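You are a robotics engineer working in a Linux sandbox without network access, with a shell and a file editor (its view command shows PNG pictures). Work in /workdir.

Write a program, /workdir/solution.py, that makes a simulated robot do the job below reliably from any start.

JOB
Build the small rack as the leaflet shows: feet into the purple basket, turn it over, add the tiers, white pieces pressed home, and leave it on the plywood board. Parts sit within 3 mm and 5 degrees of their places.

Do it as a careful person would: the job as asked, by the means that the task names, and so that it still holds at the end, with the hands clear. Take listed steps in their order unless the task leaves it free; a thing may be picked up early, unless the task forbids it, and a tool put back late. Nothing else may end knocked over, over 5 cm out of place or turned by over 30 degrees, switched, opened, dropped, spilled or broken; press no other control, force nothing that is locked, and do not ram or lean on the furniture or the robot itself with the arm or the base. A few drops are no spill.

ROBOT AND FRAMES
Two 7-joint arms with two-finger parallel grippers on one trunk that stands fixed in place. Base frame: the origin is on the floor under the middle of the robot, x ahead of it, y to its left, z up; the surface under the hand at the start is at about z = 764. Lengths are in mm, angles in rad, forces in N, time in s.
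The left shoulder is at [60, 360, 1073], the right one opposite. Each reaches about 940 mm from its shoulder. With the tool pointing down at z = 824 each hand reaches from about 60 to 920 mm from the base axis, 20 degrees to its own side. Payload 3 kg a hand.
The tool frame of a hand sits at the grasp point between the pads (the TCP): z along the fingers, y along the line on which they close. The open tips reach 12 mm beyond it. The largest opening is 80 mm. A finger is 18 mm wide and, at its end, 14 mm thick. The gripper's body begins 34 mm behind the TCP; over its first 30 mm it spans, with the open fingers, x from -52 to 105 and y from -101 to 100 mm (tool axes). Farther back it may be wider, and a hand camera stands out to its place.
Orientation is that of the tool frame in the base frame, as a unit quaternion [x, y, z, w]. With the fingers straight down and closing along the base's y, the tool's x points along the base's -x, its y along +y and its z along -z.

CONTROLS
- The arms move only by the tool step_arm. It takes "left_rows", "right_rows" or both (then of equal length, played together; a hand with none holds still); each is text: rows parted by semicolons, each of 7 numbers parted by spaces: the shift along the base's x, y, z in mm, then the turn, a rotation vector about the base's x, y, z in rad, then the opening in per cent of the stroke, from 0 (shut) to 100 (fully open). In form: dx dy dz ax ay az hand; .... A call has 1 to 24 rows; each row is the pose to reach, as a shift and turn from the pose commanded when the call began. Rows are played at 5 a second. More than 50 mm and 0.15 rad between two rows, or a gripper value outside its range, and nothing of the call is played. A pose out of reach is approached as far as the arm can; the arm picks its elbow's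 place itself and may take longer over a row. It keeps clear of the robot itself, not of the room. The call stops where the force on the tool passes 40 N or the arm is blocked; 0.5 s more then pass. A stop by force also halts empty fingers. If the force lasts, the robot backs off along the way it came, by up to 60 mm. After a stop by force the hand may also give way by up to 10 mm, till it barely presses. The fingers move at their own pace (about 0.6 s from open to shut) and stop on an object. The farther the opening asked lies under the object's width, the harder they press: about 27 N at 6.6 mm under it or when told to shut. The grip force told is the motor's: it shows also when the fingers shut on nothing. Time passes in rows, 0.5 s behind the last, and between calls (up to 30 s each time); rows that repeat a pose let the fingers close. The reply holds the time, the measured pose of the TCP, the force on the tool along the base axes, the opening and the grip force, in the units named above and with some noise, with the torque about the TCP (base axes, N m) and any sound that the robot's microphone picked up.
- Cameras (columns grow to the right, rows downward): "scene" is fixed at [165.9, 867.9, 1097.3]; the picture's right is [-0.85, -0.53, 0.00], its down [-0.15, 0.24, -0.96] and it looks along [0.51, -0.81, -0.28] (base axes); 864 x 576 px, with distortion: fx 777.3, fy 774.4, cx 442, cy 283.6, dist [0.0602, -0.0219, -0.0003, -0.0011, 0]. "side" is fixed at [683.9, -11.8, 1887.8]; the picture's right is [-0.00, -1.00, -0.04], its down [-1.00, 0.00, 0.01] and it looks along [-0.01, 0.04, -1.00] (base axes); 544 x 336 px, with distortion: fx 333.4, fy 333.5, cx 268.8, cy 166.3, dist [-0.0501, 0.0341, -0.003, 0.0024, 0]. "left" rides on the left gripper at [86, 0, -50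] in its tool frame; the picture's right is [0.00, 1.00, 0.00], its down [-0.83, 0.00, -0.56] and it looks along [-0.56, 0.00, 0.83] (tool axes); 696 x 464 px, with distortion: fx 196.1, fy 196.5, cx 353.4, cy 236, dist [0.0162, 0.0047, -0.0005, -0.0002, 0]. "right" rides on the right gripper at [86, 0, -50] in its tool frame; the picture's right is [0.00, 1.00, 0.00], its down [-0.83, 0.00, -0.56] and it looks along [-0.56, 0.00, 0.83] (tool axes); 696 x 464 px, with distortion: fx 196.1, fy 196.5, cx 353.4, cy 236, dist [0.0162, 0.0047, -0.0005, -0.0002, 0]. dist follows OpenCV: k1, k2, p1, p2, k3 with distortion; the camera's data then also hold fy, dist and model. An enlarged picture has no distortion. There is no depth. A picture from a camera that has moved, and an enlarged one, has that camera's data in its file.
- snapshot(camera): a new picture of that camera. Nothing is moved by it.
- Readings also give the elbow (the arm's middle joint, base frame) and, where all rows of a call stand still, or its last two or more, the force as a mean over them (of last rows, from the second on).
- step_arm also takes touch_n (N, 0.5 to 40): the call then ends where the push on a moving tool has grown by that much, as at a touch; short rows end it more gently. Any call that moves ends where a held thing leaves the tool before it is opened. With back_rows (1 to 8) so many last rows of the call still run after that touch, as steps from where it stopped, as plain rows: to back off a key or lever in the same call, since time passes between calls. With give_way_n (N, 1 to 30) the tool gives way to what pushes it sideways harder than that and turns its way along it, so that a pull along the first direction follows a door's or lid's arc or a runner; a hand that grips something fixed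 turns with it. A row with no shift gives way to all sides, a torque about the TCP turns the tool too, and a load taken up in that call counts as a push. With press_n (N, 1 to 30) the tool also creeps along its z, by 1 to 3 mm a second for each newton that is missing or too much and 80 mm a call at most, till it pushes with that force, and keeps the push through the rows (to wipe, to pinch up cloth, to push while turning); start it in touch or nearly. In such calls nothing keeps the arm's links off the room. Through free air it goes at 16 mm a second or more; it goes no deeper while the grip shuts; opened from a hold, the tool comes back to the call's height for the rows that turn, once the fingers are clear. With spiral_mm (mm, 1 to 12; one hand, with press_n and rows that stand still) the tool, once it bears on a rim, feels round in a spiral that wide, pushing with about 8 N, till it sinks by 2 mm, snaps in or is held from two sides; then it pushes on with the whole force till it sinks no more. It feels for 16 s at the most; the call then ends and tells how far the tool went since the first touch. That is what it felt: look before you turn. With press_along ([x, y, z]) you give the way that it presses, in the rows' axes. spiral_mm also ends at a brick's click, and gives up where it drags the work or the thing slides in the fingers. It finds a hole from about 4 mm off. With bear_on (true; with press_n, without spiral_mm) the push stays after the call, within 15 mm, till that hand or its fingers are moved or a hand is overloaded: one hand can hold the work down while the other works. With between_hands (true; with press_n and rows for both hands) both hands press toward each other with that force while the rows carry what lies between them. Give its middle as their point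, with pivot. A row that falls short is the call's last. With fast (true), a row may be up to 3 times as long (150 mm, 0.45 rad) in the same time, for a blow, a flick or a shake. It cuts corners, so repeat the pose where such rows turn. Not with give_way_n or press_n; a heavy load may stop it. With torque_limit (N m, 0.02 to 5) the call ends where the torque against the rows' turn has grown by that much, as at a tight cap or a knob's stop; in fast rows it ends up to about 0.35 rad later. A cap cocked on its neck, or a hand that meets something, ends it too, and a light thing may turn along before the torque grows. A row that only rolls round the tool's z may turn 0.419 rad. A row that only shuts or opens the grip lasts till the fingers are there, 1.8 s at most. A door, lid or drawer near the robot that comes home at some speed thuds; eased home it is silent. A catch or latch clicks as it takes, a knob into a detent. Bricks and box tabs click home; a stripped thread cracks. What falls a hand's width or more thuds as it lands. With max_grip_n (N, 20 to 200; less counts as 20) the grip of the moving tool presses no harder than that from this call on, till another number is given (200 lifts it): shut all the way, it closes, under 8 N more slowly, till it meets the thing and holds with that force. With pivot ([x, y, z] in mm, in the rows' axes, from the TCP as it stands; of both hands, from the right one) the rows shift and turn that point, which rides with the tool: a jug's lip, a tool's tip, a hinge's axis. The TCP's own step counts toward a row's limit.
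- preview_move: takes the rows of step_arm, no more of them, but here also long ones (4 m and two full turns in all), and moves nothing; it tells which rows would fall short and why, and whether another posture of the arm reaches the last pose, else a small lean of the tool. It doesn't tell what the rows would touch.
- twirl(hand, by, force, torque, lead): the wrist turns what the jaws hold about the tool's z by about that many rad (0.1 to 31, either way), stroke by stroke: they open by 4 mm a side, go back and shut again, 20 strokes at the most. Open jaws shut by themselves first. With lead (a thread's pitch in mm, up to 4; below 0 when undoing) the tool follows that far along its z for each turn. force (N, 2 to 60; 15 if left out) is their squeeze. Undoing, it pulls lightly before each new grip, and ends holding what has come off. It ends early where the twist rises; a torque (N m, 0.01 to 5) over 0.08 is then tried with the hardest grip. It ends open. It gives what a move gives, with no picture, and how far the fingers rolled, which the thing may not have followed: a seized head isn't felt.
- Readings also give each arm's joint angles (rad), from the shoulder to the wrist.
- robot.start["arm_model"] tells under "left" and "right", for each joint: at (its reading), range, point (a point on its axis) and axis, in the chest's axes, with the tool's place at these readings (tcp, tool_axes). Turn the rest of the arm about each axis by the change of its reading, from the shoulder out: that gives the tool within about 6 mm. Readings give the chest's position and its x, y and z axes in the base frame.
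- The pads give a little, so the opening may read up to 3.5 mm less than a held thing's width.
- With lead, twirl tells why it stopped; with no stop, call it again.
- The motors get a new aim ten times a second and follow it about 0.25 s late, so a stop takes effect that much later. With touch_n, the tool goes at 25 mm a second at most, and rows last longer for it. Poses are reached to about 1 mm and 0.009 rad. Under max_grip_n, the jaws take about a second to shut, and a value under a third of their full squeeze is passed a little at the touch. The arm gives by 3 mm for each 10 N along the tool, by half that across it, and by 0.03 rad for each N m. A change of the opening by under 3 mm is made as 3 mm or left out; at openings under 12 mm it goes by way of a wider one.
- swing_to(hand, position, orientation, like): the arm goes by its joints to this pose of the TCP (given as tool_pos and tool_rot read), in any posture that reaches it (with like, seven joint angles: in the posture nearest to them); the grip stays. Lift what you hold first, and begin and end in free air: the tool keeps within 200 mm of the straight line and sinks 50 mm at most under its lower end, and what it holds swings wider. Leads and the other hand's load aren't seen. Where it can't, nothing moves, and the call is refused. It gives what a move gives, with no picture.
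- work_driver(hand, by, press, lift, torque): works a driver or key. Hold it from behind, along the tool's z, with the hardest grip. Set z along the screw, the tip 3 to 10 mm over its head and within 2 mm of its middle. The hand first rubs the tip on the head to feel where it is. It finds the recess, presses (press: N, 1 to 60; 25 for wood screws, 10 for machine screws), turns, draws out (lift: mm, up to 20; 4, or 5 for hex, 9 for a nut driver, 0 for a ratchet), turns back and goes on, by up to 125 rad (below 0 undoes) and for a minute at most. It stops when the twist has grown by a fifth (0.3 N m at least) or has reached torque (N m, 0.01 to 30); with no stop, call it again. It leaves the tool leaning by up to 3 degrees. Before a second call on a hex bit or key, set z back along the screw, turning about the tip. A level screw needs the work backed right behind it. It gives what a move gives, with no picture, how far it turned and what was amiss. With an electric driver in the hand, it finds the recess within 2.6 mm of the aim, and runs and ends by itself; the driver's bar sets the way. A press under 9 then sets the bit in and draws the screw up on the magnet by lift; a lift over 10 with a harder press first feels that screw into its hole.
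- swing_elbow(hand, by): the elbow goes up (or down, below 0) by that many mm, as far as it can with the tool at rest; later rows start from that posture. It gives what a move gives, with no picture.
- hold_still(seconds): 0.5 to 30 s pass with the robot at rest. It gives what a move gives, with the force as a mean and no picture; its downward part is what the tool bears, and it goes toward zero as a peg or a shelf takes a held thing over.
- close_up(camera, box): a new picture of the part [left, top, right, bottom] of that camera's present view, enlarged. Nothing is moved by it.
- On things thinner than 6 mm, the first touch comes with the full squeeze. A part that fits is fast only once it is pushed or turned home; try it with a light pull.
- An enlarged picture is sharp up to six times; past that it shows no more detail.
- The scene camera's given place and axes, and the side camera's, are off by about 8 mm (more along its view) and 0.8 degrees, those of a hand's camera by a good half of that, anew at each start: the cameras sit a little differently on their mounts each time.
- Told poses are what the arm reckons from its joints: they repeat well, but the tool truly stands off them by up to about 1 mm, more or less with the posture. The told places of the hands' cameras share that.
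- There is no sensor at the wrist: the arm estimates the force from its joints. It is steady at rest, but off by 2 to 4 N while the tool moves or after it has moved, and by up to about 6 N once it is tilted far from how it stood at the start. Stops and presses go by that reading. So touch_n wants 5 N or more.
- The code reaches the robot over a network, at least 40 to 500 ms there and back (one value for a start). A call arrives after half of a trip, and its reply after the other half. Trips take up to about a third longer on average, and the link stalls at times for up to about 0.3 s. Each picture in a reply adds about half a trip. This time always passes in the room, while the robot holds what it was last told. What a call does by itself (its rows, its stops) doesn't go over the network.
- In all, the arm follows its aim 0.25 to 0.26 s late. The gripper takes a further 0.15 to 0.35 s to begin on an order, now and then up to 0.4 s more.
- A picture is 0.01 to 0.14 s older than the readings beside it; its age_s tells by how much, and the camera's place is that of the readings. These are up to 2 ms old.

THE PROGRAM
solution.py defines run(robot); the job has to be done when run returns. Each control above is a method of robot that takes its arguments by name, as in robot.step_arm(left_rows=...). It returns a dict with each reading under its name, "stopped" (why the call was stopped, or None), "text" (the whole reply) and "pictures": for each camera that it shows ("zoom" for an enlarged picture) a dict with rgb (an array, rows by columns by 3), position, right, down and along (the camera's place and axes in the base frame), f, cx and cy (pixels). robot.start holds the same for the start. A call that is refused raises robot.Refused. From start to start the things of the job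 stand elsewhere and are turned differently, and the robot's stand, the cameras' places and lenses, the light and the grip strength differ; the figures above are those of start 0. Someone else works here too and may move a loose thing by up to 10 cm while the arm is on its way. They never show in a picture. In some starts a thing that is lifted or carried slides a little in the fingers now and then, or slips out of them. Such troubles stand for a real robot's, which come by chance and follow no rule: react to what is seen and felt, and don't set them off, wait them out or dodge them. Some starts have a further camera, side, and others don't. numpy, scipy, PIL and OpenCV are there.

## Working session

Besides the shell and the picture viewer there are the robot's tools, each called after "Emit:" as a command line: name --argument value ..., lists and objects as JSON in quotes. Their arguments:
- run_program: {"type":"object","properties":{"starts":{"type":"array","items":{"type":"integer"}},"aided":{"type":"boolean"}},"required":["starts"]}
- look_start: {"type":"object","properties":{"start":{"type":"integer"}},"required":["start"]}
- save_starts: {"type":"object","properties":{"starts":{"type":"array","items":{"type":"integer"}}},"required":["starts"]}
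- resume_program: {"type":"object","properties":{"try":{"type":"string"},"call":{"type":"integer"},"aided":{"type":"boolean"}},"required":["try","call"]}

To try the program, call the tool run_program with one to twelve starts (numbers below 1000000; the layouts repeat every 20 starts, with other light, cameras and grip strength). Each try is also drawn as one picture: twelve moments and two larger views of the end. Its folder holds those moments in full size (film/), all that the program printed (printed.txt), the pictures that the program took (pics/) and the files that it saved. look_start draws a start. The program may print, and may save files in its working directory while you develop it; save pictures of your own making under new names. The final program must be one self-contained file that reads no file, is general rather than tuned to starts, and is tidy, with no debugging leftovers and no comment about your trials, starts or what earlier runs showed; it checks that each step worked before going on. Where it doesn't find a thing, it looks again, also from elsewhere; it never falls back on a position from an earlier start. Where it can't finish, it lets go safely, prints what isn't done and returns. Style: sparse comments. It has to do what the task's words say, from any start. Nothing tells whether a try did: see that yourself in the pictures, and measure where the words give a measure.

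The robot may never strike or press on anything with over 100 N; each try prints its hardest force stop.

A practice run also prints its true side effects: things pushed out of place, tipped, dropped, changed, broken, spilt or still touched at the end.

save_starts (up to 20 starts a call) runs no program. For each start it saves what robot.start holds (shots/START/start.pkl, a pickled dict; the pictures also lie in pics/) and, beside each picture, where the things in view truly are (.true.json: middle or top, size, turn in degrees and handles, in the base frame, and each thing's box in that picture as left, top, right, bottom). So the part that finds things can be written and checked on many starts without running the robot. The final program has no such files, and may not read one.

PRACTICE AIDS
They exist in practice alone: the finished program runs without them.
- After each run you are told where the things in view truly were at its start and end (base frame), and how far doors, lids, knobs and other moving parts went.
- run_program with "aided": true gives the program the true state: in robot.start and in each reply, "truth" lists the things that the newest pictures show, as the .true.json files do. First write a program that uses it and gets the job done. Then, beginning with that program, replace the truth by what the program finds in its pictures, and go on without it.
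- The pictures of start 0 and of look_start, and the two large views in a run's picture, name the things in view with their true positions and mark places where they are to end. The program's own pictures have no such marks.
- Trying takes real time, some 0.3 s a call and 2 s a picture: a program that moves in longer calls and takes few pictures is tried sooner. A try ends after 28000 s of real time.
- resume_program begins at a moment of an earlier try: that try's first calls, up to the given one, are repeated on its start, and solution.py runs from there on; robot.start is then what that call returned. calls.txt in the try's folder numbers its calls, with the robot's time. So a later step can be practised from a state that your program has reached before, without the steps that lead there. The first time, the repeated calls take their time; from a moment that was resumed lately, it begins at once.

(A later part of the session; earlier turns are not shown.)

```bash
cd /workdir; ls; ls dev; wc -l dev/*.py solution.py; cat mk.sh; ls runs | tail -20
```

```text
__pycache__
dev
mk.sh
mont.py
pics
runs
shots
solution.py
start0
tmp
a_geom.py
b_models.py
b_models_param.py
b_shapes.py
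c2_find.py
c_vision.py
d_arms.py
dbg.py
dry.py
e_room.py
exp2.py
exp3.py
f_bench.py
g_build.py
g_main.py
lib0.py
lib1.py
load.py
measure0.py
measure1.py
mock.py
test1.py
    59 dev/a_geom.py
    86 dev/b_models.py
    54 dev/b_models_param.py
    78 dev/b_shapes.py
   151 dev/c2_find.py
   236 dev/c_vision.py
   129 dev/d_arms.py
    31 dev/dbg.py
    34 dev/dry.py
    84 dev/e_room.py
    90 dev/exp2.py
    92 dev/exp3.py
   206 dev/f_bench.py
   342 dev/g_build.py
    15 dev/g_main.py
    69 dev/lib0.py
    45 dev/lib1.py
    22 dev/load.py
    41 dev/measure0.py
    62 dev/measure1.py
    18 dev/mock.py
    28 dev/test1.py
  1402 solution.py
  3374 total
cd /workdir/dev; cat a_geom.py b_shapes.py b_models.py c_vision.py c2_find.py d_arms.py e_room.py f_bench.py g_build.py dbg.py $1 > ../solution.py; python -m py_compile ../solution.py
002_start7
003_start0
004_start0
005_start0
006_start0
007_start0
008_start27
008_start28
008_start30
008_start31
009_start27
009_start28
009_start30
010_start21
011_start21
011_start22
011_start23
011_start30
```

```bash
cd /workdir/dev; cat a_geom.py b_shapes.py b_models.py c_vision.py
```

```text
import cv2
import numpy as np
from scipy.optimize import least_squares, linear_sum_assignment
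from scipy.spatial import ConvexHull
from scipy.spatial.transform import Rotation

# ---------------------------------------------------------------- poses


def pose(p=(0, 0, 0), R=None):
    T = np.eye(4)
    T[:3, 3] = p
    if R is not None:
        T[:3, :3] = R
    return T


def shift(x=0.0, y=0.0, z=0.0):
    return pose((x, y, z))


def turn(axis, degrees):
    return pose(R=Rotation.from_euler(axis, degrees, degrees=True).as_matrix())


def inv(T):
    return pose(-T[:3, :3].T @ T[:3, 3], T[:3, :3].T)


def apply(T, points):
    return np.asarray(points, float) @ T[:3, :3].T + T[:3, 3]


def rotvec(R):
    return Rotation.from_matrix(R[:3, :3]).as_rotvec()


def twist(v):
    return pose(v[:3], Rotation.from_rotvec(v[3:]).as_matrix())


def untwist(T):
    return np.r_[T[:3, 3], rotvec(T)]


def unit(v):
    return v / np.maximum(np.linalg.norm(v, axis=-1, keepdims=True), 1e-9)


def heading(T):
    return np.degrees(np.arctan2(T[1, 0], T[0, 0]))


def lean(T):
    return np.degrees(np.arccos(np.clip(T[2, 2], -1, 1)))


def apart(A, B):
    return np.linalg.norm(A[:3, 3] - B[:3, 3]), np.degrees(np.linalg.norm(rotvec(inv(A) @ B)))


# ---------------------------------------------------------------- shapes


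class Shape:
    """Edges to look for, with the convex solids that may hide them."""

    def __init__(self):
        self.points = np.zeros((0, 3))
        self.tangents = np.zeros((0, 3))
        self.rods = []
        self.solids = []
        self.hulls = []

    def add(self, points, tangents):
        self.points = np.vstack([self.points, points])
        self.tangents = np.vstack([self.tangents, unit(np.broadcast_to(tangents, points.shape))])

    def line(self, a, b, count):
        a, b = np.array(a, float), np.array(b, float)
        self.add(a + np.outer((np.arange(count) + 0.5) / count, b - a), b - a)

    def outline(self, corners, counts):
        for a, b, count in zip(corners, np.roll(corners, -1, 0), counts):
            self.line(a, b, count)

    def oval(self, centre, u, v, count, span=(0, 360)):
        a = np.radians(span[0] + (np.arange(count) + 0.5) / count * (span[1] - span[0]))
        c, s = np.cos(a)[:, None], np.sin(a)[:, None]
        self.add(np.array(centre) + c * u + s * v, c * v - s * u)

    def ring(self, x, y, z, r, count=16):
        self.oval((x, y, z), np.array([r, 0, 0]), np.array([0, r, 0]), count)

    def solid(self, corners):
        corners = np.array(corners, float)
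        hull = ConvexHull(corners)
        self.solids.append(np.unique(hull.equations.round(5), axis=0))
        self.hulls.append(corners[hull.vertices])

    def block(self, xs, ys, zs):
        self.solid([(x, y, z) for x in xs for y in ys for z in zs])

    def rod(self, x, y, z0, z1, r, count):
        a = np.arange(12) * np.pi / 6
        self.solid([(x + r * np.cos(t), y + r * np.sin(t), z) for t in a for z in (z0, z1)])
        self.rods.append((x, y, z0, z1, r, count))

    def edges(self, eye):
        """Edge points and their directions for an eye at this place."""
        points, tangents = [self.points], [self.tangents]
        for x, y, z0, z1, r, count in self.rods:
            towards = np.arctan2(eye[1] - y, eye[0] - x)
            half = np.arccos(min(1.0, r / max(np.hypot(eye[0] - x, eye[1] - y), 1e-6)))
            z = z0 + (np.arange(count) + 0.5) / count * (z1 - z0)
            for a in (towards - half, towards + half):
                points.append(np.c_[np.full(count, x + r * np.cos(a)), np.full(count, y + r * np.sin(a)), z])
                tangents.append(np.tile([0.0, 0.0, 1.0], (count, 1)))
        return np.vstack(points), np.vstack(tangents)

    def hides(self, eye, points, skin=0.25):
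        """Which points lie behind or inside this shape, seen from the eye."""
        hidden = np.zeros(len(points), bool)
        rays = points - eye
        for planes in self.solids:
            start = planes[:, :3] @ eye + planes[:, 3] + skin
            slope = rays @ planes[:, :3].T
            t = -start / np.where(np.abs(slope) < 1e-9, 1e-9, slope)
            enter = np.where(slope < 0, t, 0).max(1)
            leave = np.where(slope >= 0, t, 1).min(1)
            hidden |= np.maximum(enter, 0) < np.minimum(leave, 1)
        return hidden


def octagon(a, b, cut, z):
    return np.array([(a, b - cut, z), (a - cut, b, z), (cut - a, b, z), (-a, b - cut, z),
                     (-a, cut - b, z), (cut - a, -b, z), (a - cut, -b, z), (a, cut - b, z)], float)


EX, EY, EZ = np.eye(3)
SOCKET_X, SOCKET_Y = 85.0, 52.0
BOSS, TUB, PEG = 27.0, 46.0, 11.0
POST = {"foot": 45.0, "side": 75.0, "handle": 22.0}
RAIL = {"foot": 34.0, "side": 72.0, "handle": 44.0}


def basket_shape():
    """Origin in the middle of the rim's top, x along the basket, z out of it."""
    s = Shape()
    for i in (-1, 1):
        for j in (-1, 1):
            x, y = i * SOCKET_X, j * SOCKET_Y
            s.rod(x, y, -BOSS, 0, 9.35, 5)
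            s.ring(x, y, 0, 6.6)
            s.ring(x, y, -BOSS, 5.65, 12)
            s.ring(x, y, 0.3 - BOSS, 9.3)
            outward = np.degrees(np.arctan2(j, i))
            s.oval((x, y, -0.4), 9.35 * EX, 9.35 * EY, 8, (outward - 70, outward + 70))
        for z in (-1.6, -10.0):
            s.line((-76, 61.55 * i, z), (76, 61.55 * i, z), 22)
            s.line((94.55 * i, -43, z), (94.55 * i, 43, z), 14)
    mouth, floor = octagon(77.9, 53.9, 16.8, 0), octagon(72.2, 48.05, 14.5, -TUB)
    s.outline(mouth, [3, 18, 3, 12] * 2)
    s.outline(floor, [3, 18, 3, 12] * 2)
    s.solid(np.vstack([octagon(80, 56, 17, -0.01), floor]))
    s.solid(np.vstack([octagon(94.5, 61.5, 8, -1.6), octagon(94.5, 61.5, 8, -10), octagon(91.5, 58.5, 8, 0)]))
    return s


def piece_shape(kind):
    """Origin midway between the shoulders of the lower pegs, x along the piece, z up its posts."""
    s = Shape()
    post, rail = POST[kind], RAIL[kind]
    for x in (-SOCKET_Y, SOCKET_Y):
        s.rod(x, 0, 0, post, 7.55, int(post / 5))
        s.ring(x, 0, 0.6, 7.55)
        s.ring(x, 0, post - 0.6, 7.55)
        s.rod(x, 0, -7, 0, 4.4, 3)
        s.ring(x, 0, 0.2 - PEG, 2.9, 8)
        if kind == "side":
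            s.rod(x, 0, post, post + 7, 4.4, 3)
            s.ring(x, 0, post + PEG - 0.2, 2.9, 8)
    if kind == "handle":
        arch = [(51.2 * np.cos(a), 17.2 + 26.8 * np.sin(a)) for a in np.linspace(0, np.pi, 13)]
        s.solid([(x, y, z) for x, z in arch + [(-45, 3.9), (45, 3.9)] for y in (-3.05, 3.05)])
        for y in (-3.05, 3.05):
            s.oval((0, y, 17.2), 51.2 * EX, 26.8 * EZ, 24, (18, 162))
            s.oval((0, y, 15.7), 29.4 * EX, 16.2 * EZ, 12, (20, 160))
            s.line((-43, y, 3.9), (43, y, 3.9), 16)
            s.line((-24, y, 15.1), (24, y, 15.1), 8)
        return s
    s.block((-45, 45), (-1.25, 1.25), (3.3, rail))
    s.block((-45, 45), (-3, 3), (rail - (7 if kind == "side" else 4), rail))
    s.block((-45, 45), (-3, 3), (3.3, 5.8))
    windows = [(x, 18.1, 10.4, 8) for x in (-29, 0, 29)]
    if kind == "side":
        windows = [(0, 36.1, 24.8, 20)] + [(x, z, 7.4, 4) for x in (-35, 35) for z in (19, 53)]
    for j in (-1, 1):
        s.line((-43, 3 * j, rail), (43, 3 * j, rail), 16)
        s.line((-43, 3 * j, 3.3), (43, 3 * j, 3.3), 16)
        for x, z, r, count in windows:
            s.oval((x, 1.25 * j, z), r * EX, r * EZ, count)
    return s


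def hand_shape(gap):
    s = Shape()
    for j in (-1, 1):
        inner = j * max(gap / 2 - 0.3, 0)
        s.block((-10.5, 10.5), (inner, inner + j * 15.5), (-14, 13.5))
        s.solid([(x, inner + j * y, z) for x in (-12, 12) for y, z in ((1, -10), (16, -6), (1, -36), (30, -36))])
    s.block((-33, 33), (-103, 103), (-130, -33))
    return s


def stand_shape():
    s = Shape()
    s.block((-64, 64), (-14, 14), (-PEG - 1, 0.2))
    return s


SHAPES = {"basket": basket_shape(), **{kind: piece_shape(kind) for kind in POST}}
STAND = stand_shape()


# ---------------------------------------------------------------- fitting shapes to pictures


class Body:
    """Rigid group of shapes; its pose is in the base frame, or in the tool frame of the hand that holds it."""

    def __init__(self, members, T, hand=None, name=""):
        self.members = [(members, np.eye(4))] if isinstance(members, Shape) else members
        self.T, self.hand, self.name = T, hand, name
        self.lost = False

    def world(self, tools):
        return self.T if self.hand is None else tools[self.hand] @ self.T

    def hides(self, view, points):
        T, hidden = self.world(view.tools), np.zeros(len(points), bool)
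        for shape, place in self.members:
            back = inv(T @ place)
            hidden |= shape.hides(apply(back, view.eye), apply(back, points))
        return hidden

    def edges(self, view):
        T, points, tangents = self.world(view.tools), [], []
        for shape, place in self.members:
            p, t = shape.edges(apply(inv(T @ place), view.eye))
            points.append(apply(place, p))
            tangents.append(t @ place[:3, :3].T)
        return np.vstack(points), np.vstack(tangents)

    def hulls(self, tools=None):
        T = self.world(tools)
        return [apply(T @ place, hull) for shape, place in self.members for hull in shape.hulls]

    def corners(self, tools=None):
        return np.vstack(self.hulls(tools))


class Lens:
    """A camera's data as told, with corrections for its mount and its colour cast."""

    def __init__(self, picture, tool=None):
        self.picture = {key: value for key, value in picture.items() if key != "rgb"}
        self.size = np.array(picture["rgb"].shape[1::-1], float)
        self.mount = None if tool is None else inv(tool) @ told_pose(picture)
        self.fix = np.eye(4)
        colours = picture["rgb"].reshape(-1, 3) + 1.0
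        low, high = np.percentile(colours.min(1), [65, 95])
        pale = colours[(colours.min(1) >= low) & (colours.min(1) <= high)]
        cast = np.median(pale / pale.mean(1, keepdims=True), 0)
        self.gains = (np.array([179, 168, 163]) / cast / np.median(pale.mean(1))).astype(np.float32)


def told_pose(picture):
    u, _, vt = np.linalg.svd(np.array([picture["right"], picture["down"], picture["along"]], float).T)
    return pose(picture["position"], u @ vt)


def pixels(picture, points):
    """Picture positions of points given in the camera's axes."""
    x, y = (points[..., i] / np.maximum(points[..., 2], 1e-3) for i in (0, 1))
    if picture.get("dist") is not None:
        k1, k2, p1, p2, k3 = picture["dist"]
        r2 = np.minimum(x * x + y * y, 8.0)
        radial = 1 + r2 * (k1 + r2 * (k2 + r2 * k3))
        x, y = (x * radial + 2 * p1 * x * y + p2 * (r2 + 2 * x * x),
                y * radial + 2 * p2 * x * y + p1 * (r2 + 2 * y * y))
    return np.stack([picture["f"] * x + picture["cx"], picture.get("fy", picture["f"]) * y + picture["cy"]], -1)


def sample(image, uv, outside=0.0):
    uv = np.clip(uv, -1e4, 1e4).astype(np.float32)
    return cv2.remap(image, uv[..., 0], uv[..., 1], cv2.INTER_LINEAR, borderValue=(outside,) * 4)


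class View:
    def __init__(self, picture, lens, tools, gaps):
        self.picture, self.lens, self.tools, self.gaps = picture, lens, tools, gaps
        self.rgb = picture["rgb"] * lens.gains
        self.told = told_pose(picture)
        self.hands = [Body(hand_shape(gaps[hand]), tools[hand]) for hand in tools]
        rgb = cv2.GaussianBlur(self.rgb, (0, 0), 0.8)
        total = rgb.sum(2) + 40
        self.features = np.dstack([1.5 * np.sqrt(total / 765), (rgb[..., 0] - rgb[..., 1]) / total,
                                   (rgb[..., 2] - rgb[..., 1]) / total])
        self.ridges, self.tints = {}, {}

    @property
    def T(self):
        return self.told @ self.lens.fix

    @property
    def eye(self):
        return self.T[:3, 3]

    def project(self, points):
        return pixels(self.picture, apply(inv(self.T), points))

    def covers(self, points, border=3):
        local = apply(inv(self.T), points)
        uv = pixels(self.picture, local)
        size = np.array(self.rgb.shape[1::-1])
        return (local[..., 2] > 15) & np.all((uv > border) & (uv < size - 1 - border), -1)

    def visible_edges(self, body, others):
        """The body's edge points in sight (in its own frame) and their normals in the picture."""
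        points, tangents = body.edges(self)
        T = body.world(self.tools)
        keep = np.nonzero(self.covers(apply(T, points)))[0]
        for blocker in [body] + [b for b in others if b is not body] + self.hands:
            if len(keep):
                keep = keep[~blocker.hides(self, apply(T, points[keep]))]
        points, tangents = points[keep], tangents[keep]
        along = self.project(apply(T, points + 0.3 * tangents)) - self.project(apply(T, points))
        return points, unit(along)[:, ::-1] * [1, -1]

    def contrast(self, uv, normals, reach):
        """Places and strengths of the picture's edges along each normal."""
        steps = np.arange(-reach - 1, reach + 1.01, 0.5)
        line = sample(self.features, uv[:, None] + steps[None, :, None] * normals[:, None], np.nan)
        g = np.nan_to_num(np.linalg.norm(line[:, 2:] - line[:, :-2], axis=2))
        before, at, after = g[:, :-2], g[:, 1:-1], g[:, 2:]
        peak = (at > before) & (at >= after) & (before > 0) & (after > 0)
        place = steps[2:-2] + np.clip(0.25 * (before - after) / np.minimum(before - 2 * at + after, -1e-9), -0.5, 0.5)
        return place, peak * at ** 2 / (at ** 2 + 0.03 ** 2)

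    def ridge_maps(self, blur):
        """Edge strength for eight directions, spread by so many pixels."""
        blur = float(np.clip(round(blur), 1, 6))
        if blur not in self.ridges:
            dx, dy = (cv2.Sobel(self.features, cv2.CV_32F, *d, scale=1 / 8) for d in ((1, 0), (0, 1)))
            xx, xy, yy = (dx * dx).sum(2), (dx * dy).sum(2), (dy * dy).sum(2)
            maps = []
            for a in np.arange(8) * np.pi / 4:
                g = np.maximum((xx - yy) * np.float32(np.cos(a)) + 2 * xy * np.float32(np.sin(a)) - 0.5 * (xx + yy), 0)
                g = g / (xx + yy + 0.03 ** 2)
                maps.append(cv2.GaussianBlur(g, (0, 0), blur) - cv2.blur(g, (int(8 * blur) + 5,) * 2))
            self.ridges[blur] = np.array(maps)
        return self.ridges[blur]


def grid(**ranges):
    """Pose offsets: for each named axis (x, y, z in mm; rx, ry, rz in degrees) a reach and a step."""
    axes = [np.arange(-ranges[k][0], ranges[k][0] + 1e-6, ranges[k][1]) if k in ranges else np.zeros(1)
            for k in ("x", "y", "z", "rx", "ry", "rz")]
    return np.stack(np.meshgrid(*axes, indexing="ij"), -1).reshape(-1, 6) * np.r_[1, 1, 1, [np.pi / 180] * 3]


def search(views, body, others, offsets, blur_mm, count):
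    """The few distinct offset poses at which most of the body's edges meet edges of the pictures."""
    turns = Rotation.from_rotvec(offsets[:, 3:]).as_matrix().astype(np.float32)
    score = np.zeros(len(offsets))
    for view in views:
        points, normals = view.visible_edges(body, others)
        if len(points) < 10:
            continue
        stride = 1 + len(points) // 260
        points, normals = points[::stride].astype(np.float32), normals[::stride]
        local = inv(view.T) @ body.world(view.tools)
        maps = view.ridge_maps(blur_mm * view.picture["f"] / np.median(apply(local, points)[:, 2]))
        bins = np.round(np.arctan2(normals[:, 1], normals[:, 0]) * 8 / np.pi).astype(int) % 8
        for k in range(0, len(offsets), 2000):
            moved = points @ turns[k:k + 2000].transpose(0, 2, 1) + offsets[k:k + 2000, None, :3]
            u, v = np.moveaxis(np.round(pixels(view.picture, apply(local, moved))), -1, 0)
            inside = (u >= 0) & (v >= 0) & (u < maps.shape[2]) & (v < maps.shape[1])
            found = maps[bins, np.where(inside, v, 0).astype(int), np.where(inside, u, 0).astype(int)]
            score[k:k + 2000] += (found * inside).sum(1) * stride
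    poses = []
    while len(poses) < count and score.max() > -np.inf:
        best = offsets[score.argmax()]
        poses.append(body.T @ twist(best))
        score[np.linalg.norm((offsets - best) * np.r_[1, 1, 1, 60, 60, 60], axis=1) < 3.1 * blur_mm] = -np.inf
    return poses


def fit(views, bodies, spreads, others=(), lenses=(), widths=(4.0, 2.5, 1.5, 1.0)):
    """Adjusts the bodies' poses (and the lenses' mounts) till their edges lie on those of the pictures.

    A spread says how far each axis (mm, degrees) is expected to change. Returns for each body and view
    how many edge points were in sight and how many of them met an edge."""
    others = list(bodies) + [b for b in others if b not in bodies]
    starts = [b.T for b in bodies] + [np.eye(4)] * len(lenses)
    spread = np.array(list(spreads) + [(5, 5, 5, 0.5, 0.5, 0.5)] * len(lenses), float)
    prior = 0.25 / (spread * np.r_[1, 1, 1, [np.pi / 180] * 3]).ravel() ** 2
    tally = np.zeros((len(bodies), len(views), 2))
    for width in widths:
        matches = []
        for i, body in enumerate(bodies):
            for j, view in enumerate(views):
                points, normals = view.visible_edges(body, others)
                if len(points) >= 5:
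                    uv = view.project(apply(body.world(view.tools), points))
                    matches.append((i, j, points, normals, uv, *view.contrast(uv, normals, round(3 * width + 1))))
        for _ in range(3):
            now = [b.T for b in bodies] + [lens.fix for lens in lenses]
            H = np.diag(prior)
            pull = -prior * np.concatenate([untwist(inv(a) @ b) for a, b in zip(starts, now)])
            for i, j, points, normals, uv, place, strength in matches:
                view = views[j]
                local = inv(view.T) @ bodies[i].world(view.tools)
                seen = apply(local, points)
                miss = place - ((pixels(view.picture, seen) - uv) * normals).sum(1)[:, None]
                vote = strength * np.exp(-0.5 * (miss / (1.3 * width)) ** 2)
                best = (np.arange(len(points)), vote.argmax(1))
                miss, weight = miss[best], vote[best] / (1 + (miss[best] / width) ** 2)
                tally[i, j] = len(points), ((np.abs(miss) < 1.3) & (strength[best] > 0.15)).sum()
                slope = np.c_[normals, -(normals * seen[:, :2]).sum(1) / seen[:, 2]] * view.picture["f"] / seen[:, 2:]
                J = np.zeros((len(points), len(prior)))
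                own = slope @ local[:3, :3]
                J[:, 6 * i:6 * i + 6] = np.c_[own, np.cross(points, own)]
                if view.lens in lenses:
                    k = 6 * (len(bodies) + lenses.index(view.lens))
                    J[:, k:k + 6] = -np.c_[slope, np.cross(seen, slope)]
                H = H + 0.2 * J.T @ (J * weight[:, None])
                pull = pull + 0.2 * J.T @ (weight * miss)
            step = np.linalg.solve(H, pull).reshape(-1, 6)
            for body, v in zip(bodies, step):
                body.T = body.T @ twist(v)
            for lens, v in zip(lenses, step[len(bodies):]):
                lens.fix = lens.fix @ twist(v)
    return tally


def match(tally):
    """Share of the edge points in sight that met an edge."""
    return tally[..., 1].sum() / max(tally[..., 0].sum(), 40)


def locate(views, body, others, offsets, spread, blur_mm=1.0, count=3):
    """Sets the body to the best of the fits that begin at likely offsets; returns its match."""
    trials = []
    for body.T in [body.T] + search(views, body, others, offsets, blur_mm, count):
        trials.append((match(fit(views, [body], [spread], others)), body.T))
    share, body.T = max(trials, key=lambda trial: trial[0])
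    return share
```

```bash
cd /workdir/dev; cat c2_find.py d_arms.py e_room.py
```

```text
# ---------------------------------------------------------------- finding things by their colour

HUES = {"purple": (280, 24), "pink": (338, 17), "blue": (211, 18), "wood": (29, 13)}
BOARD = (840.0, 330.0)


def tint(view, colour):
    """How much each pixel has of this colour, from 0 to 1."""
    if colour not in view.tints:
        rgb = cv2.GaussianBlur(view.rgb / 255, (0, 0), 0.7)
        hue, saturation, value = cv2.split(cv2.cvtColor(rgb, cv2.COLOR_RGB2HSV))
        if colour == "white":
            share = np.minimum((0.36 - saturation) / 0.16, (value - 0.16) / 0.1)
        else:
            middle, width = HUES[colour]
            off = np.abs((hue - middle + 180) % 360 - 180)
            share = np.minimum(np.minimum((width - off) / 5, (saturation - 0.22) / 0.12), (value - 0.08) / 0.06)
        view.tints[colour] = np.clip(share, 0, 1)
    return view.tints[colour]


class Chart:
    """Level grid of cells around a point."""

    def __init__(self, middle, reach, cell):
        self.cell = cell
        counts = np.ceil(np.broadcast_to(reach, 2) / cell).astype(int)
        self.corner = np.asarray(middle[:2], float) - counts * cell
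        self.xy = self.corner + cell * np.stack(np.meshgrid(*(np.arange(2 * n + 1) for n in counts)), -1)
        self.shape = self.xy.shape[:2]

    def cells(self, points):
        return (np.asarray(points)[..., :2] - self.corner) / self.cell

    def fill(self, image, points, value):
        outline = cv2.convexHull(np.round(self.cells(points) * 8).astype(np.int32))
        return cv2.fillConvexPoly(image, outline, value, shift=3)

    def shadow(self, view, body, z):
        """The cells at height z that lie in line with the body, seen from the camera."""
        image, eye = np.zeros(self.shape, np.float32), view.eye
        for hull in body.hulls(view.tools):
            depth = eye[2] - hull[:, 2:]
            if depth.min() > 5:
                self.fill(image, eye + (hull - eye) * (eye[2] - z) / depth, 1.0)
        return image

    def colour(self, view, colour, z):
        """The colour's share in each cell at height z, and whether the camera sees that cell."""
        points = np.dstack([self.xy, np.full(self.shape, z)])
        seen = view.covers(points)
        coarse = points[::3, ::3]
        hidden = np.any([hand.hides(view, coarse.reshape(-1, 3)) for hand in view.hands], 0).reshape(coarse.shape[:2])
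        seen &= ~hidden.repeat(3, 0).repeat(3, 1)[:self.shape[0], :self.shape[1]]
        return sample(tint(view, colour), view.project(points)) * seen, seen.astype(np.float32)

    def mean_colour(self, views, colour, z):
        share, seen = np.sum([self.colour(view, colour, z) for view in views], 0)
        return share / np.maximum(seen, 1)

    def peaks(self, score, least, spacing, most):
        score, found = score.copy(), []
        while len(found) < most and score.max() > least:
            found.append(np.unravel_index(score.argmax(), self.shape))
            score[np.linalg.norm(self.xy - self.xy[found[-1]], axis=2) < spacing] = -np.inf
        return found


def box(length, width, T=np.eye(4)):
    return apply(T, [(i * length / 2, j * width / 2, 0) for i in (-1, 1) for j in (-1, 1)])


def mean_over(chart, image, size, T):
    """For each cell, the image's mean over a rectangle of this size and this pose about the cell."""
    window = Chart((0, 0), np.abs(box(*size, T)[:, :2]).max(0), chart.cell)
    kernel = window.fill(np.zeros(window.shape, np.float32), box(*size, T), 1.0)
    return cv2.filter2D(image, -1, kernel / kernel.sum(), borderType=cv2.BORDER_CONSTANT)


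def best_heading(score_at, yaws):
    scores = np.array([score_at(turn("z", yaw)) for yaw in yaws])
    return scores.max(0), yaws[scores.argmax(0)]


def find_board(views, near, z):
    """The pose of the board that lies under this point, and how clearly it stands out."""
    chart = Chart(near, 900, 5.0)
    wood = sum(chart.mean_colour(views, colour, z) for colour in HUES)
    framed = np.add(BOARD, 60)
    gain = framed.prod() / (framed.prod() - np.prod(BOARD))
    score, yaw = best_heading(lambda T: gain * (mean_over(chart, wood, BOARD, T) - mean_over(chart, wood, framed, T)),
                              np.arange(0, 180, 2))
    offset, angle = chart.xy - near[:2], np.radians(yaw)
    across = offset[..., 1] * np.cos(angle) - offset[..., 0] * np.sin(angle)
    score[(np.abs(across) > BOARD[1] / 2) | (np.linalg.norm(offset, axis=2) > BOARD[0] / 2)] = 0
    best = np.unravel_index(score.argmax(), chart.shape)
    return shift(*chart.xy[best], z) @ turn("z", yaw[best]), score[best]


def match_outline(views, shape, colour, near, rests, reach, yaws):
    """The resting pose near this point whose outline covers that colour best, and how well it does."""
    z = np.mean([apply(rest, np.vstack(shape.hulls))[:, 2].mean() for rest in rests])
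    chart, window = Chart(near, 150 + reach, 3.0), Chart(near, 150, 3.0)
    layers = [(view, *chart.colour(view, colour, z)) for view in views]
    layers = [layer for layer in layers if layer[2].mean() > 0.2]
    best, best_score = None, 0.0
    for rest in rests if layers else []:
        for yaw in yaws:
            body, sums = Body(shape, shift(*near[:2]) @ turn("z", yaw) @ rest), 0
            for view, share, seen in layers:
                inside = window.shadow(view, body, z)
                around = cv2.dilate(inside, np.ones((9, 9), np.uint8)) - inside
                sums = sums + np.array([cv2.matchTemplate(image, part / max(part.sum(), 1), cv2.TM_CCORR)
                                        for part in (inside, around) for image in (share, seen)])
            score = sums[0] / np.maximum(sums[1], 0.7) - sums[2] / np.maximum(sums[3], 0.01)
            row, column = np.unravel_index(score.argmax(), score.shape)
            if score[row, column] > best_score:
                slide = chart.corner - window.corner + chart.cell * np.array([column, row])
                best, best_score = shift(*slide) @ body.T, score[row, column]
    return best, best_score


def find_basket(views, colour, near, reach, rests):
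    chart = Chart(near, reach, 6.0)
    patch = cv2.GaussianBlur(chart.mean_colour(views, colour, np.mean([rest[2, 3] for rest in rests])), (0, 0), 6)
    guesses = [match_outline(views, SHAPES["basket"], colour, chart.xy[peak], rests, 45, np.arange(0, 180, 7.5))
               for peak in chart.peaks(patch, 0.2, 110, 3)]
    return sorted((guess for guess in guesses if guess[1] > 0.3), key=lambda guess: -guess[1])


def find_standing(views, board, z):
    """Poses of the thin white upright things on the board, clearest first."""
    chart = Chart(board[:3, 3], np.abs(box(*BOARD, pose(R=board[:3, :3]))[:, :2]).max(0) + 30, 2.0)
    share, seen = np.moveaxis(np.array([chart.colour(view, "white", z + 5) for view in views]), 1, 0)
    white = (np.where(seen > 0, share, 1).min(0) + share.sum(0) / np.maximum(seen.sum(0), 1)) / 2 * seen.max(0)

    def ridge(T):
        flanks = [mean_over(chart, white, (100, 12), T @ shift(y=y)) for y in (-16, 16)]
        ends = [mean_over(chart, white, (12, 5), T @ shift(x=x)) for x in (-70, 70)]
        return mean_over(chart, white, (116, 5), T) - np.maximum(*flanks) - 0.1 * sum(ends)

    score, yaw = best_heading(ridge, np.arange(0, 180, 3))
    score *= chart.fill(np.zeros(chart.shape, np.float32), box(*np.subtract(BOARD, 30), board), 1.0)
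    poses = []
    while score.max() > 0.15 and len(poses) < 14:
        peak = np.unravel_index(score.argmax(), chart.shape)
        poses.append(shift(*chart.xy[peak], z) @ turn("z", yaw[peak]))
        chart.fill(score, box(220, 36, poses[-1]), 0.0)
    return poses


# ---------------------------------------------------------------- arms and cameras

HANDS = ("left", "right")
SIDE = {"left": 1, "right": -1}
OTHER = {"left": "right", "right": "left"}
DOWN = turn("y", 180)


class Trouble(Exception):
    pass


def blend(A, B, share):
    R = Rotation.from_rotvec(share * rotvec(B @ inv(A))).as_matrix() @ A[:3, :3]
    return pose(A[:3, 3] + share * (B[:3, 3] - A[:3, 3]), R)


def subdivide(start, path, step, swing):
    rows = []
    for A, B in zip([start] + path, path):
        distance, angle = apart(A, B)
        count = max(1, int(np.ceil(distance / step)), int(np.ceil(angle / swing)))
        rows += [blend(A, B, (k + 1) / count) for k in range(count)]
    return rows


class Arms:
    def __init__(self, robot):
        self.robot = robot
        self.now = dict(robot.start)
        self.aim = self.tools()
        self.opening = {hand: self.gap(hand) for hand in HANDS}
        self.heard = ""
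        chest = np.array(self.now["chest position"])
        self.shoulder = {hand: chest + robot.start["arm_model"][hand]["point"][0] for hand in HANDS}
        self.lenses = {name: Lens(picture, self.tool(name) if name in HANDS else None)
                       for name, picture in robot.start["pictures"].items()}

    def tool(self, hand):
        return pose(self.now[hand + "_tool_pos"], Rotation.from_quat(self.now[hand + "_tool_rot"]).as_matrix())

    def tools(self):
        return {hand: self.tool(hand) for hand in HANDS}

    def gap(self, hand):
        return self.now[hand + "_finger_gap"]

    def force(self, hand):
        return np.array(self.now[hand + "_contact_force"])

    def stretch(self, hand, T):
        """Distance from shoulder to wrist that this tool pose needs at the least."""
        reach = T[:3, 3] - 207 * T[:3, 2] - self.shoulder[hand]
        along = reach @ T[:3, 2]
        return np.hypot(along, np.linalg.norm(reach - along * T[:3, 2]) - 88)

    def twist_of_wrist(self, hand, T):
        """How far, in degrees, a tool that points down is turned from facing away from the shoulder."""
        away = T[:2, 3] - self.shoulder[hand][:2]
        return (heading(T) - np.degrees(np.arctan2(away[1], away[0]))) % 360 - 180

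    def note(self, reply):
        self.now.update({key: value for key, value in reply.items() if key != "pictures"})
        self.heard += " ".join(line for line in reply["text"].split("\n") if line.startswith("heard"))
        return reply

    def play(self, paths, step=45.0, swing=8.0, rest=1, loaded=False, **options):
        """Moves the hands along their paths; returns why the move was stopped, or None."""
        rows = {hand: subdivide(self.aim[hand], list(path), step, swing) for hand, path in paths.items()}
        count = max(len(r) for r in rows.values()) + rest
        rows = {hand: r + r[-1:] * (count - len(r)) for hand, r in rows.items()}
        size = int(np.ceil(count / np.ceil(count / 21)))
        for k in range(0, count, size):
            text = {hand + "_rows": ";".join(
                "%.2f %.2f %.2f %.5f %.5f %.5f %.1f" % (*(T[:3, 3] - self.aim[hand][:3, 3]),
                                                        *rotvec(T @ inv(self.aim[hand])),
                                                        np.clip(self.opening[hand] / 0.8, 0, 100))
                for T in r[k:k + size]) for hand, r in rows.items()}
            reply = self.note(self.robot.step_arm(**text, **options))
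            stopped = reply["stopped"]
            for hand, r in rows.items():
                self.aim[hand] = r[k:k + size][-1]
                distance, angle = apart(self.aim[hand], self.tool(hand))
                TRACE(self, hand, reply)
                if stopped or (not loaded and (distance > 4 or angle > 2)):
                    self.aim[hand] = self.tool(hand)
                    stopped = stopped or "the %s arm fell short" % hand
            if stopped:
                return stopped
        return None

    def move(self, hand, *path, **options):
        stopped = self.play({hand: path}, **options)
        if stopped:
            raise Trouble(stopped)

    def jaws(self, hand, opening):
        self.opening[hand] = opening
        self.play({hand: [self.aim[hand]]}, rest=2, loaded=True)

    def raise_elbow(self, hand):
        self.note(self.robot.swing_elbow(hand=hand, by=200))
        self.aim[hand] = self.tool(hand)

    def view_of(self, camera, picture):
        return View(picture, self.lenses[camera], self.tools(), {hand: self.gap(hand) for hand in HANDS})

    def snapshot(self, camera):
        return SEEN(camera, self.view_of(camera, self.robot.snapshot(camera=camera)["pictures"][camera]))

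    def close_up(self, camera, points, most=4.0):
        """An enlarged picture that takes in these points, as far as the camera sees them."""
        lens = self.lenses[camera]
        told = told_pose(lens.picture) if lens.mount is None else self.tool(camera) @ lens.mount
        uv = np.clip(pixels(lens.picture, apply(inv(told @ lens.fix), points)), 0, lens.size)
        part = 1.15 * ((uv.max(0) - uv.min(0)) / lens.size).max()
        if part > 0.9:
            return self.snapshot(camera)
        half = lens.size / 2 * max(part, 1 / most)
        middle = np.clip((uv.max(0) + uv.min(0)) / 2, half, lens.size - half)
        box = [round(float(v), 1) for v in np.r_[middle - half, middle + half]]
        return SEEN(camera, self.view_of(camera, self.robot.close_up(camera=camera, box=box)["pictures"]["zoom"]))

    def viewpoint(self, hand, target, distance, attitude):
        """Tool pose of this attitude whose camera looks straight at the target."""
        camera = attitude @ self.lenses[hand].mount
        return pose(np.asarray(target) - distance * camera[:3, 2] - camera[:3, 3] + attitude[:3, 3], attitude[:3, :3])


# ---------------------------------------------------------------- keeping clear

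REACH, HEADROOM = 703.0, 20.0


def lattice(*spans, pitch=20.0):
    axes = [np.linspace(low, high, int(np.ceil((high - low) / pitch)) + 1) for low, high in spans]
    return np.stack(np.meshgrid(*axes), -1).reshape(-1, 3)


GRIPPER = np.vstack([lattice((-32, 32), (-102, 102), (-110, -34)), lattice((-56, -32), (-20, 20), (-85, -46)),
                     lattice((74, 113), (-20, 20), (-84, -49)), lattice((32, 74), (-6, 6), (-98, -70)),
                     lattice((-50, 50), (-50, 50), (-270, -110), pitch=25)])


def finger_points(opening):
    tips = lattice((-9, 9), (opening / 2, opening / 2 + 14), (-10, 12), pitch=10)
    roots = lattice((-11, 11), (opening / 2, opening / 2 + 27), (-34, -22), pitch=14)
    return np.vstack([tips, roots, tips * [1, -1, 1], roots * [1, -1, 1]])


def forearm_points(shoulder, T):
    """Points around the wrist and forearm for this tool pose, with the elbow up."""
    hub = T[:3, 3] - 207 * T[:3, 2]
    back = shoulder - hub
    wrist = hub + 88 * unit(back - (back @ T[:3, 2]) * T[:3, 2])
    span = min(np.linalg.norm(shoulder - wrist), 718.0)
    along = unit(shoulder - wrist)
    ahead = (span ** 2 + 393 ** 2 - 326 ** 2) / (2 * span)
    elbow = wrist + ahead * along + np.sqrt(max(393 ** 2 - ahead ** 2, 0)) * unit(EZ - along[2] * along)
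    return (np.linspace(wrist, elbow, 8)[:, None] + 65 * unit(lattice(*[(-1, 1)] * 3, pitch=1))).reshape(-1, 3)


def bulk(body):
    """Points that fill the body's box, in the frame that its pose is given in."""
    corners = np.vstack([apply(place, hull) for shape, place in body.members for hull in shape.hulls])
    return apply(body.T, lattice(*zip(corners.min(0), corners.max(0))))


def roof(s, need):
    """The lowest concave curve over these values."""
    hull = [0]
    for k in range(1, len(s)):
        while len(hull) > 1 and ((need[hull[-1]] - need[hull[-2]]) * (s[k] - s[hull[-2]])
                                 <= (need[k] - need[hull[-2]]) * (s[hull[-1]] - s[hull[-2]])):
            hull.pop()
        hull.append(k)
    return np.interp(s, s[hull], need[hull]), hull


class Relief:
    """Heights of what stands on the table."""

    chart = Chart((600, 0), (600, 1100), 4.0)

    def __init__(self, ground, bodies, margin):
        heights = np.zeros(self.chart.shape, np.float32)
        for hull in sorted((h for body in bodies for h in body.hulls()), key=lambda h: h[:, 2].max()):
            self.chart.fill(heights, hull, float(hull[:, 2].max()))
        size = 2 * int(np.ceil(margin / self.chart.cell)) + 1
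        self.heights = cv2.dilate(np.maximum(heights, np.float32(ground)),
                                  cv2.getStructuringElement(cv2.MORPH_ELLIPSE, (size, size)))

    def clearance(self, points):
        column, row = np.clip(np.round(self.chart.cells(points)), 0, np.array(self.chart.shape[::-1]) - 1).astype(int).T
        return (points[:, 2] - self.heights[row, column]).min()

    @classmethod
    def surroundings(cls, board):
        """Ground that rises behind and beside the board, where other things may stand."""
        outside = np.ones(cls.chart.shape, np.uint8)
        cls.chart.fill(outside, np.vstack([box(*BOARD, board), box(*BOARD, shift(x=-800) @ board)]), 0)
        return board[2, 3] + np.minimum(1.3 * cls.chart.cell * cv2.distanceTransform(outside, cv2.DIST_L2, 3), 280)


def route(start, goal, clearance):
    """Waypoints that go up, over whatever lies between, and straight down to the goal."""
    poses = [start] + subdivide(start, [goal], 12.0, 4.0)
    need = np.array([max(0.0, HEADROOM - clearance(T)) for T in poses])
    lift, corners = roof(np.arange(len(poses), dtype=float), need)
    path = [shift(z=lift[k]) @ poses[k] for k in corners]
    return path[0 if lift[0] else 1:] + ([goal] if lift[-1] else [])
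```

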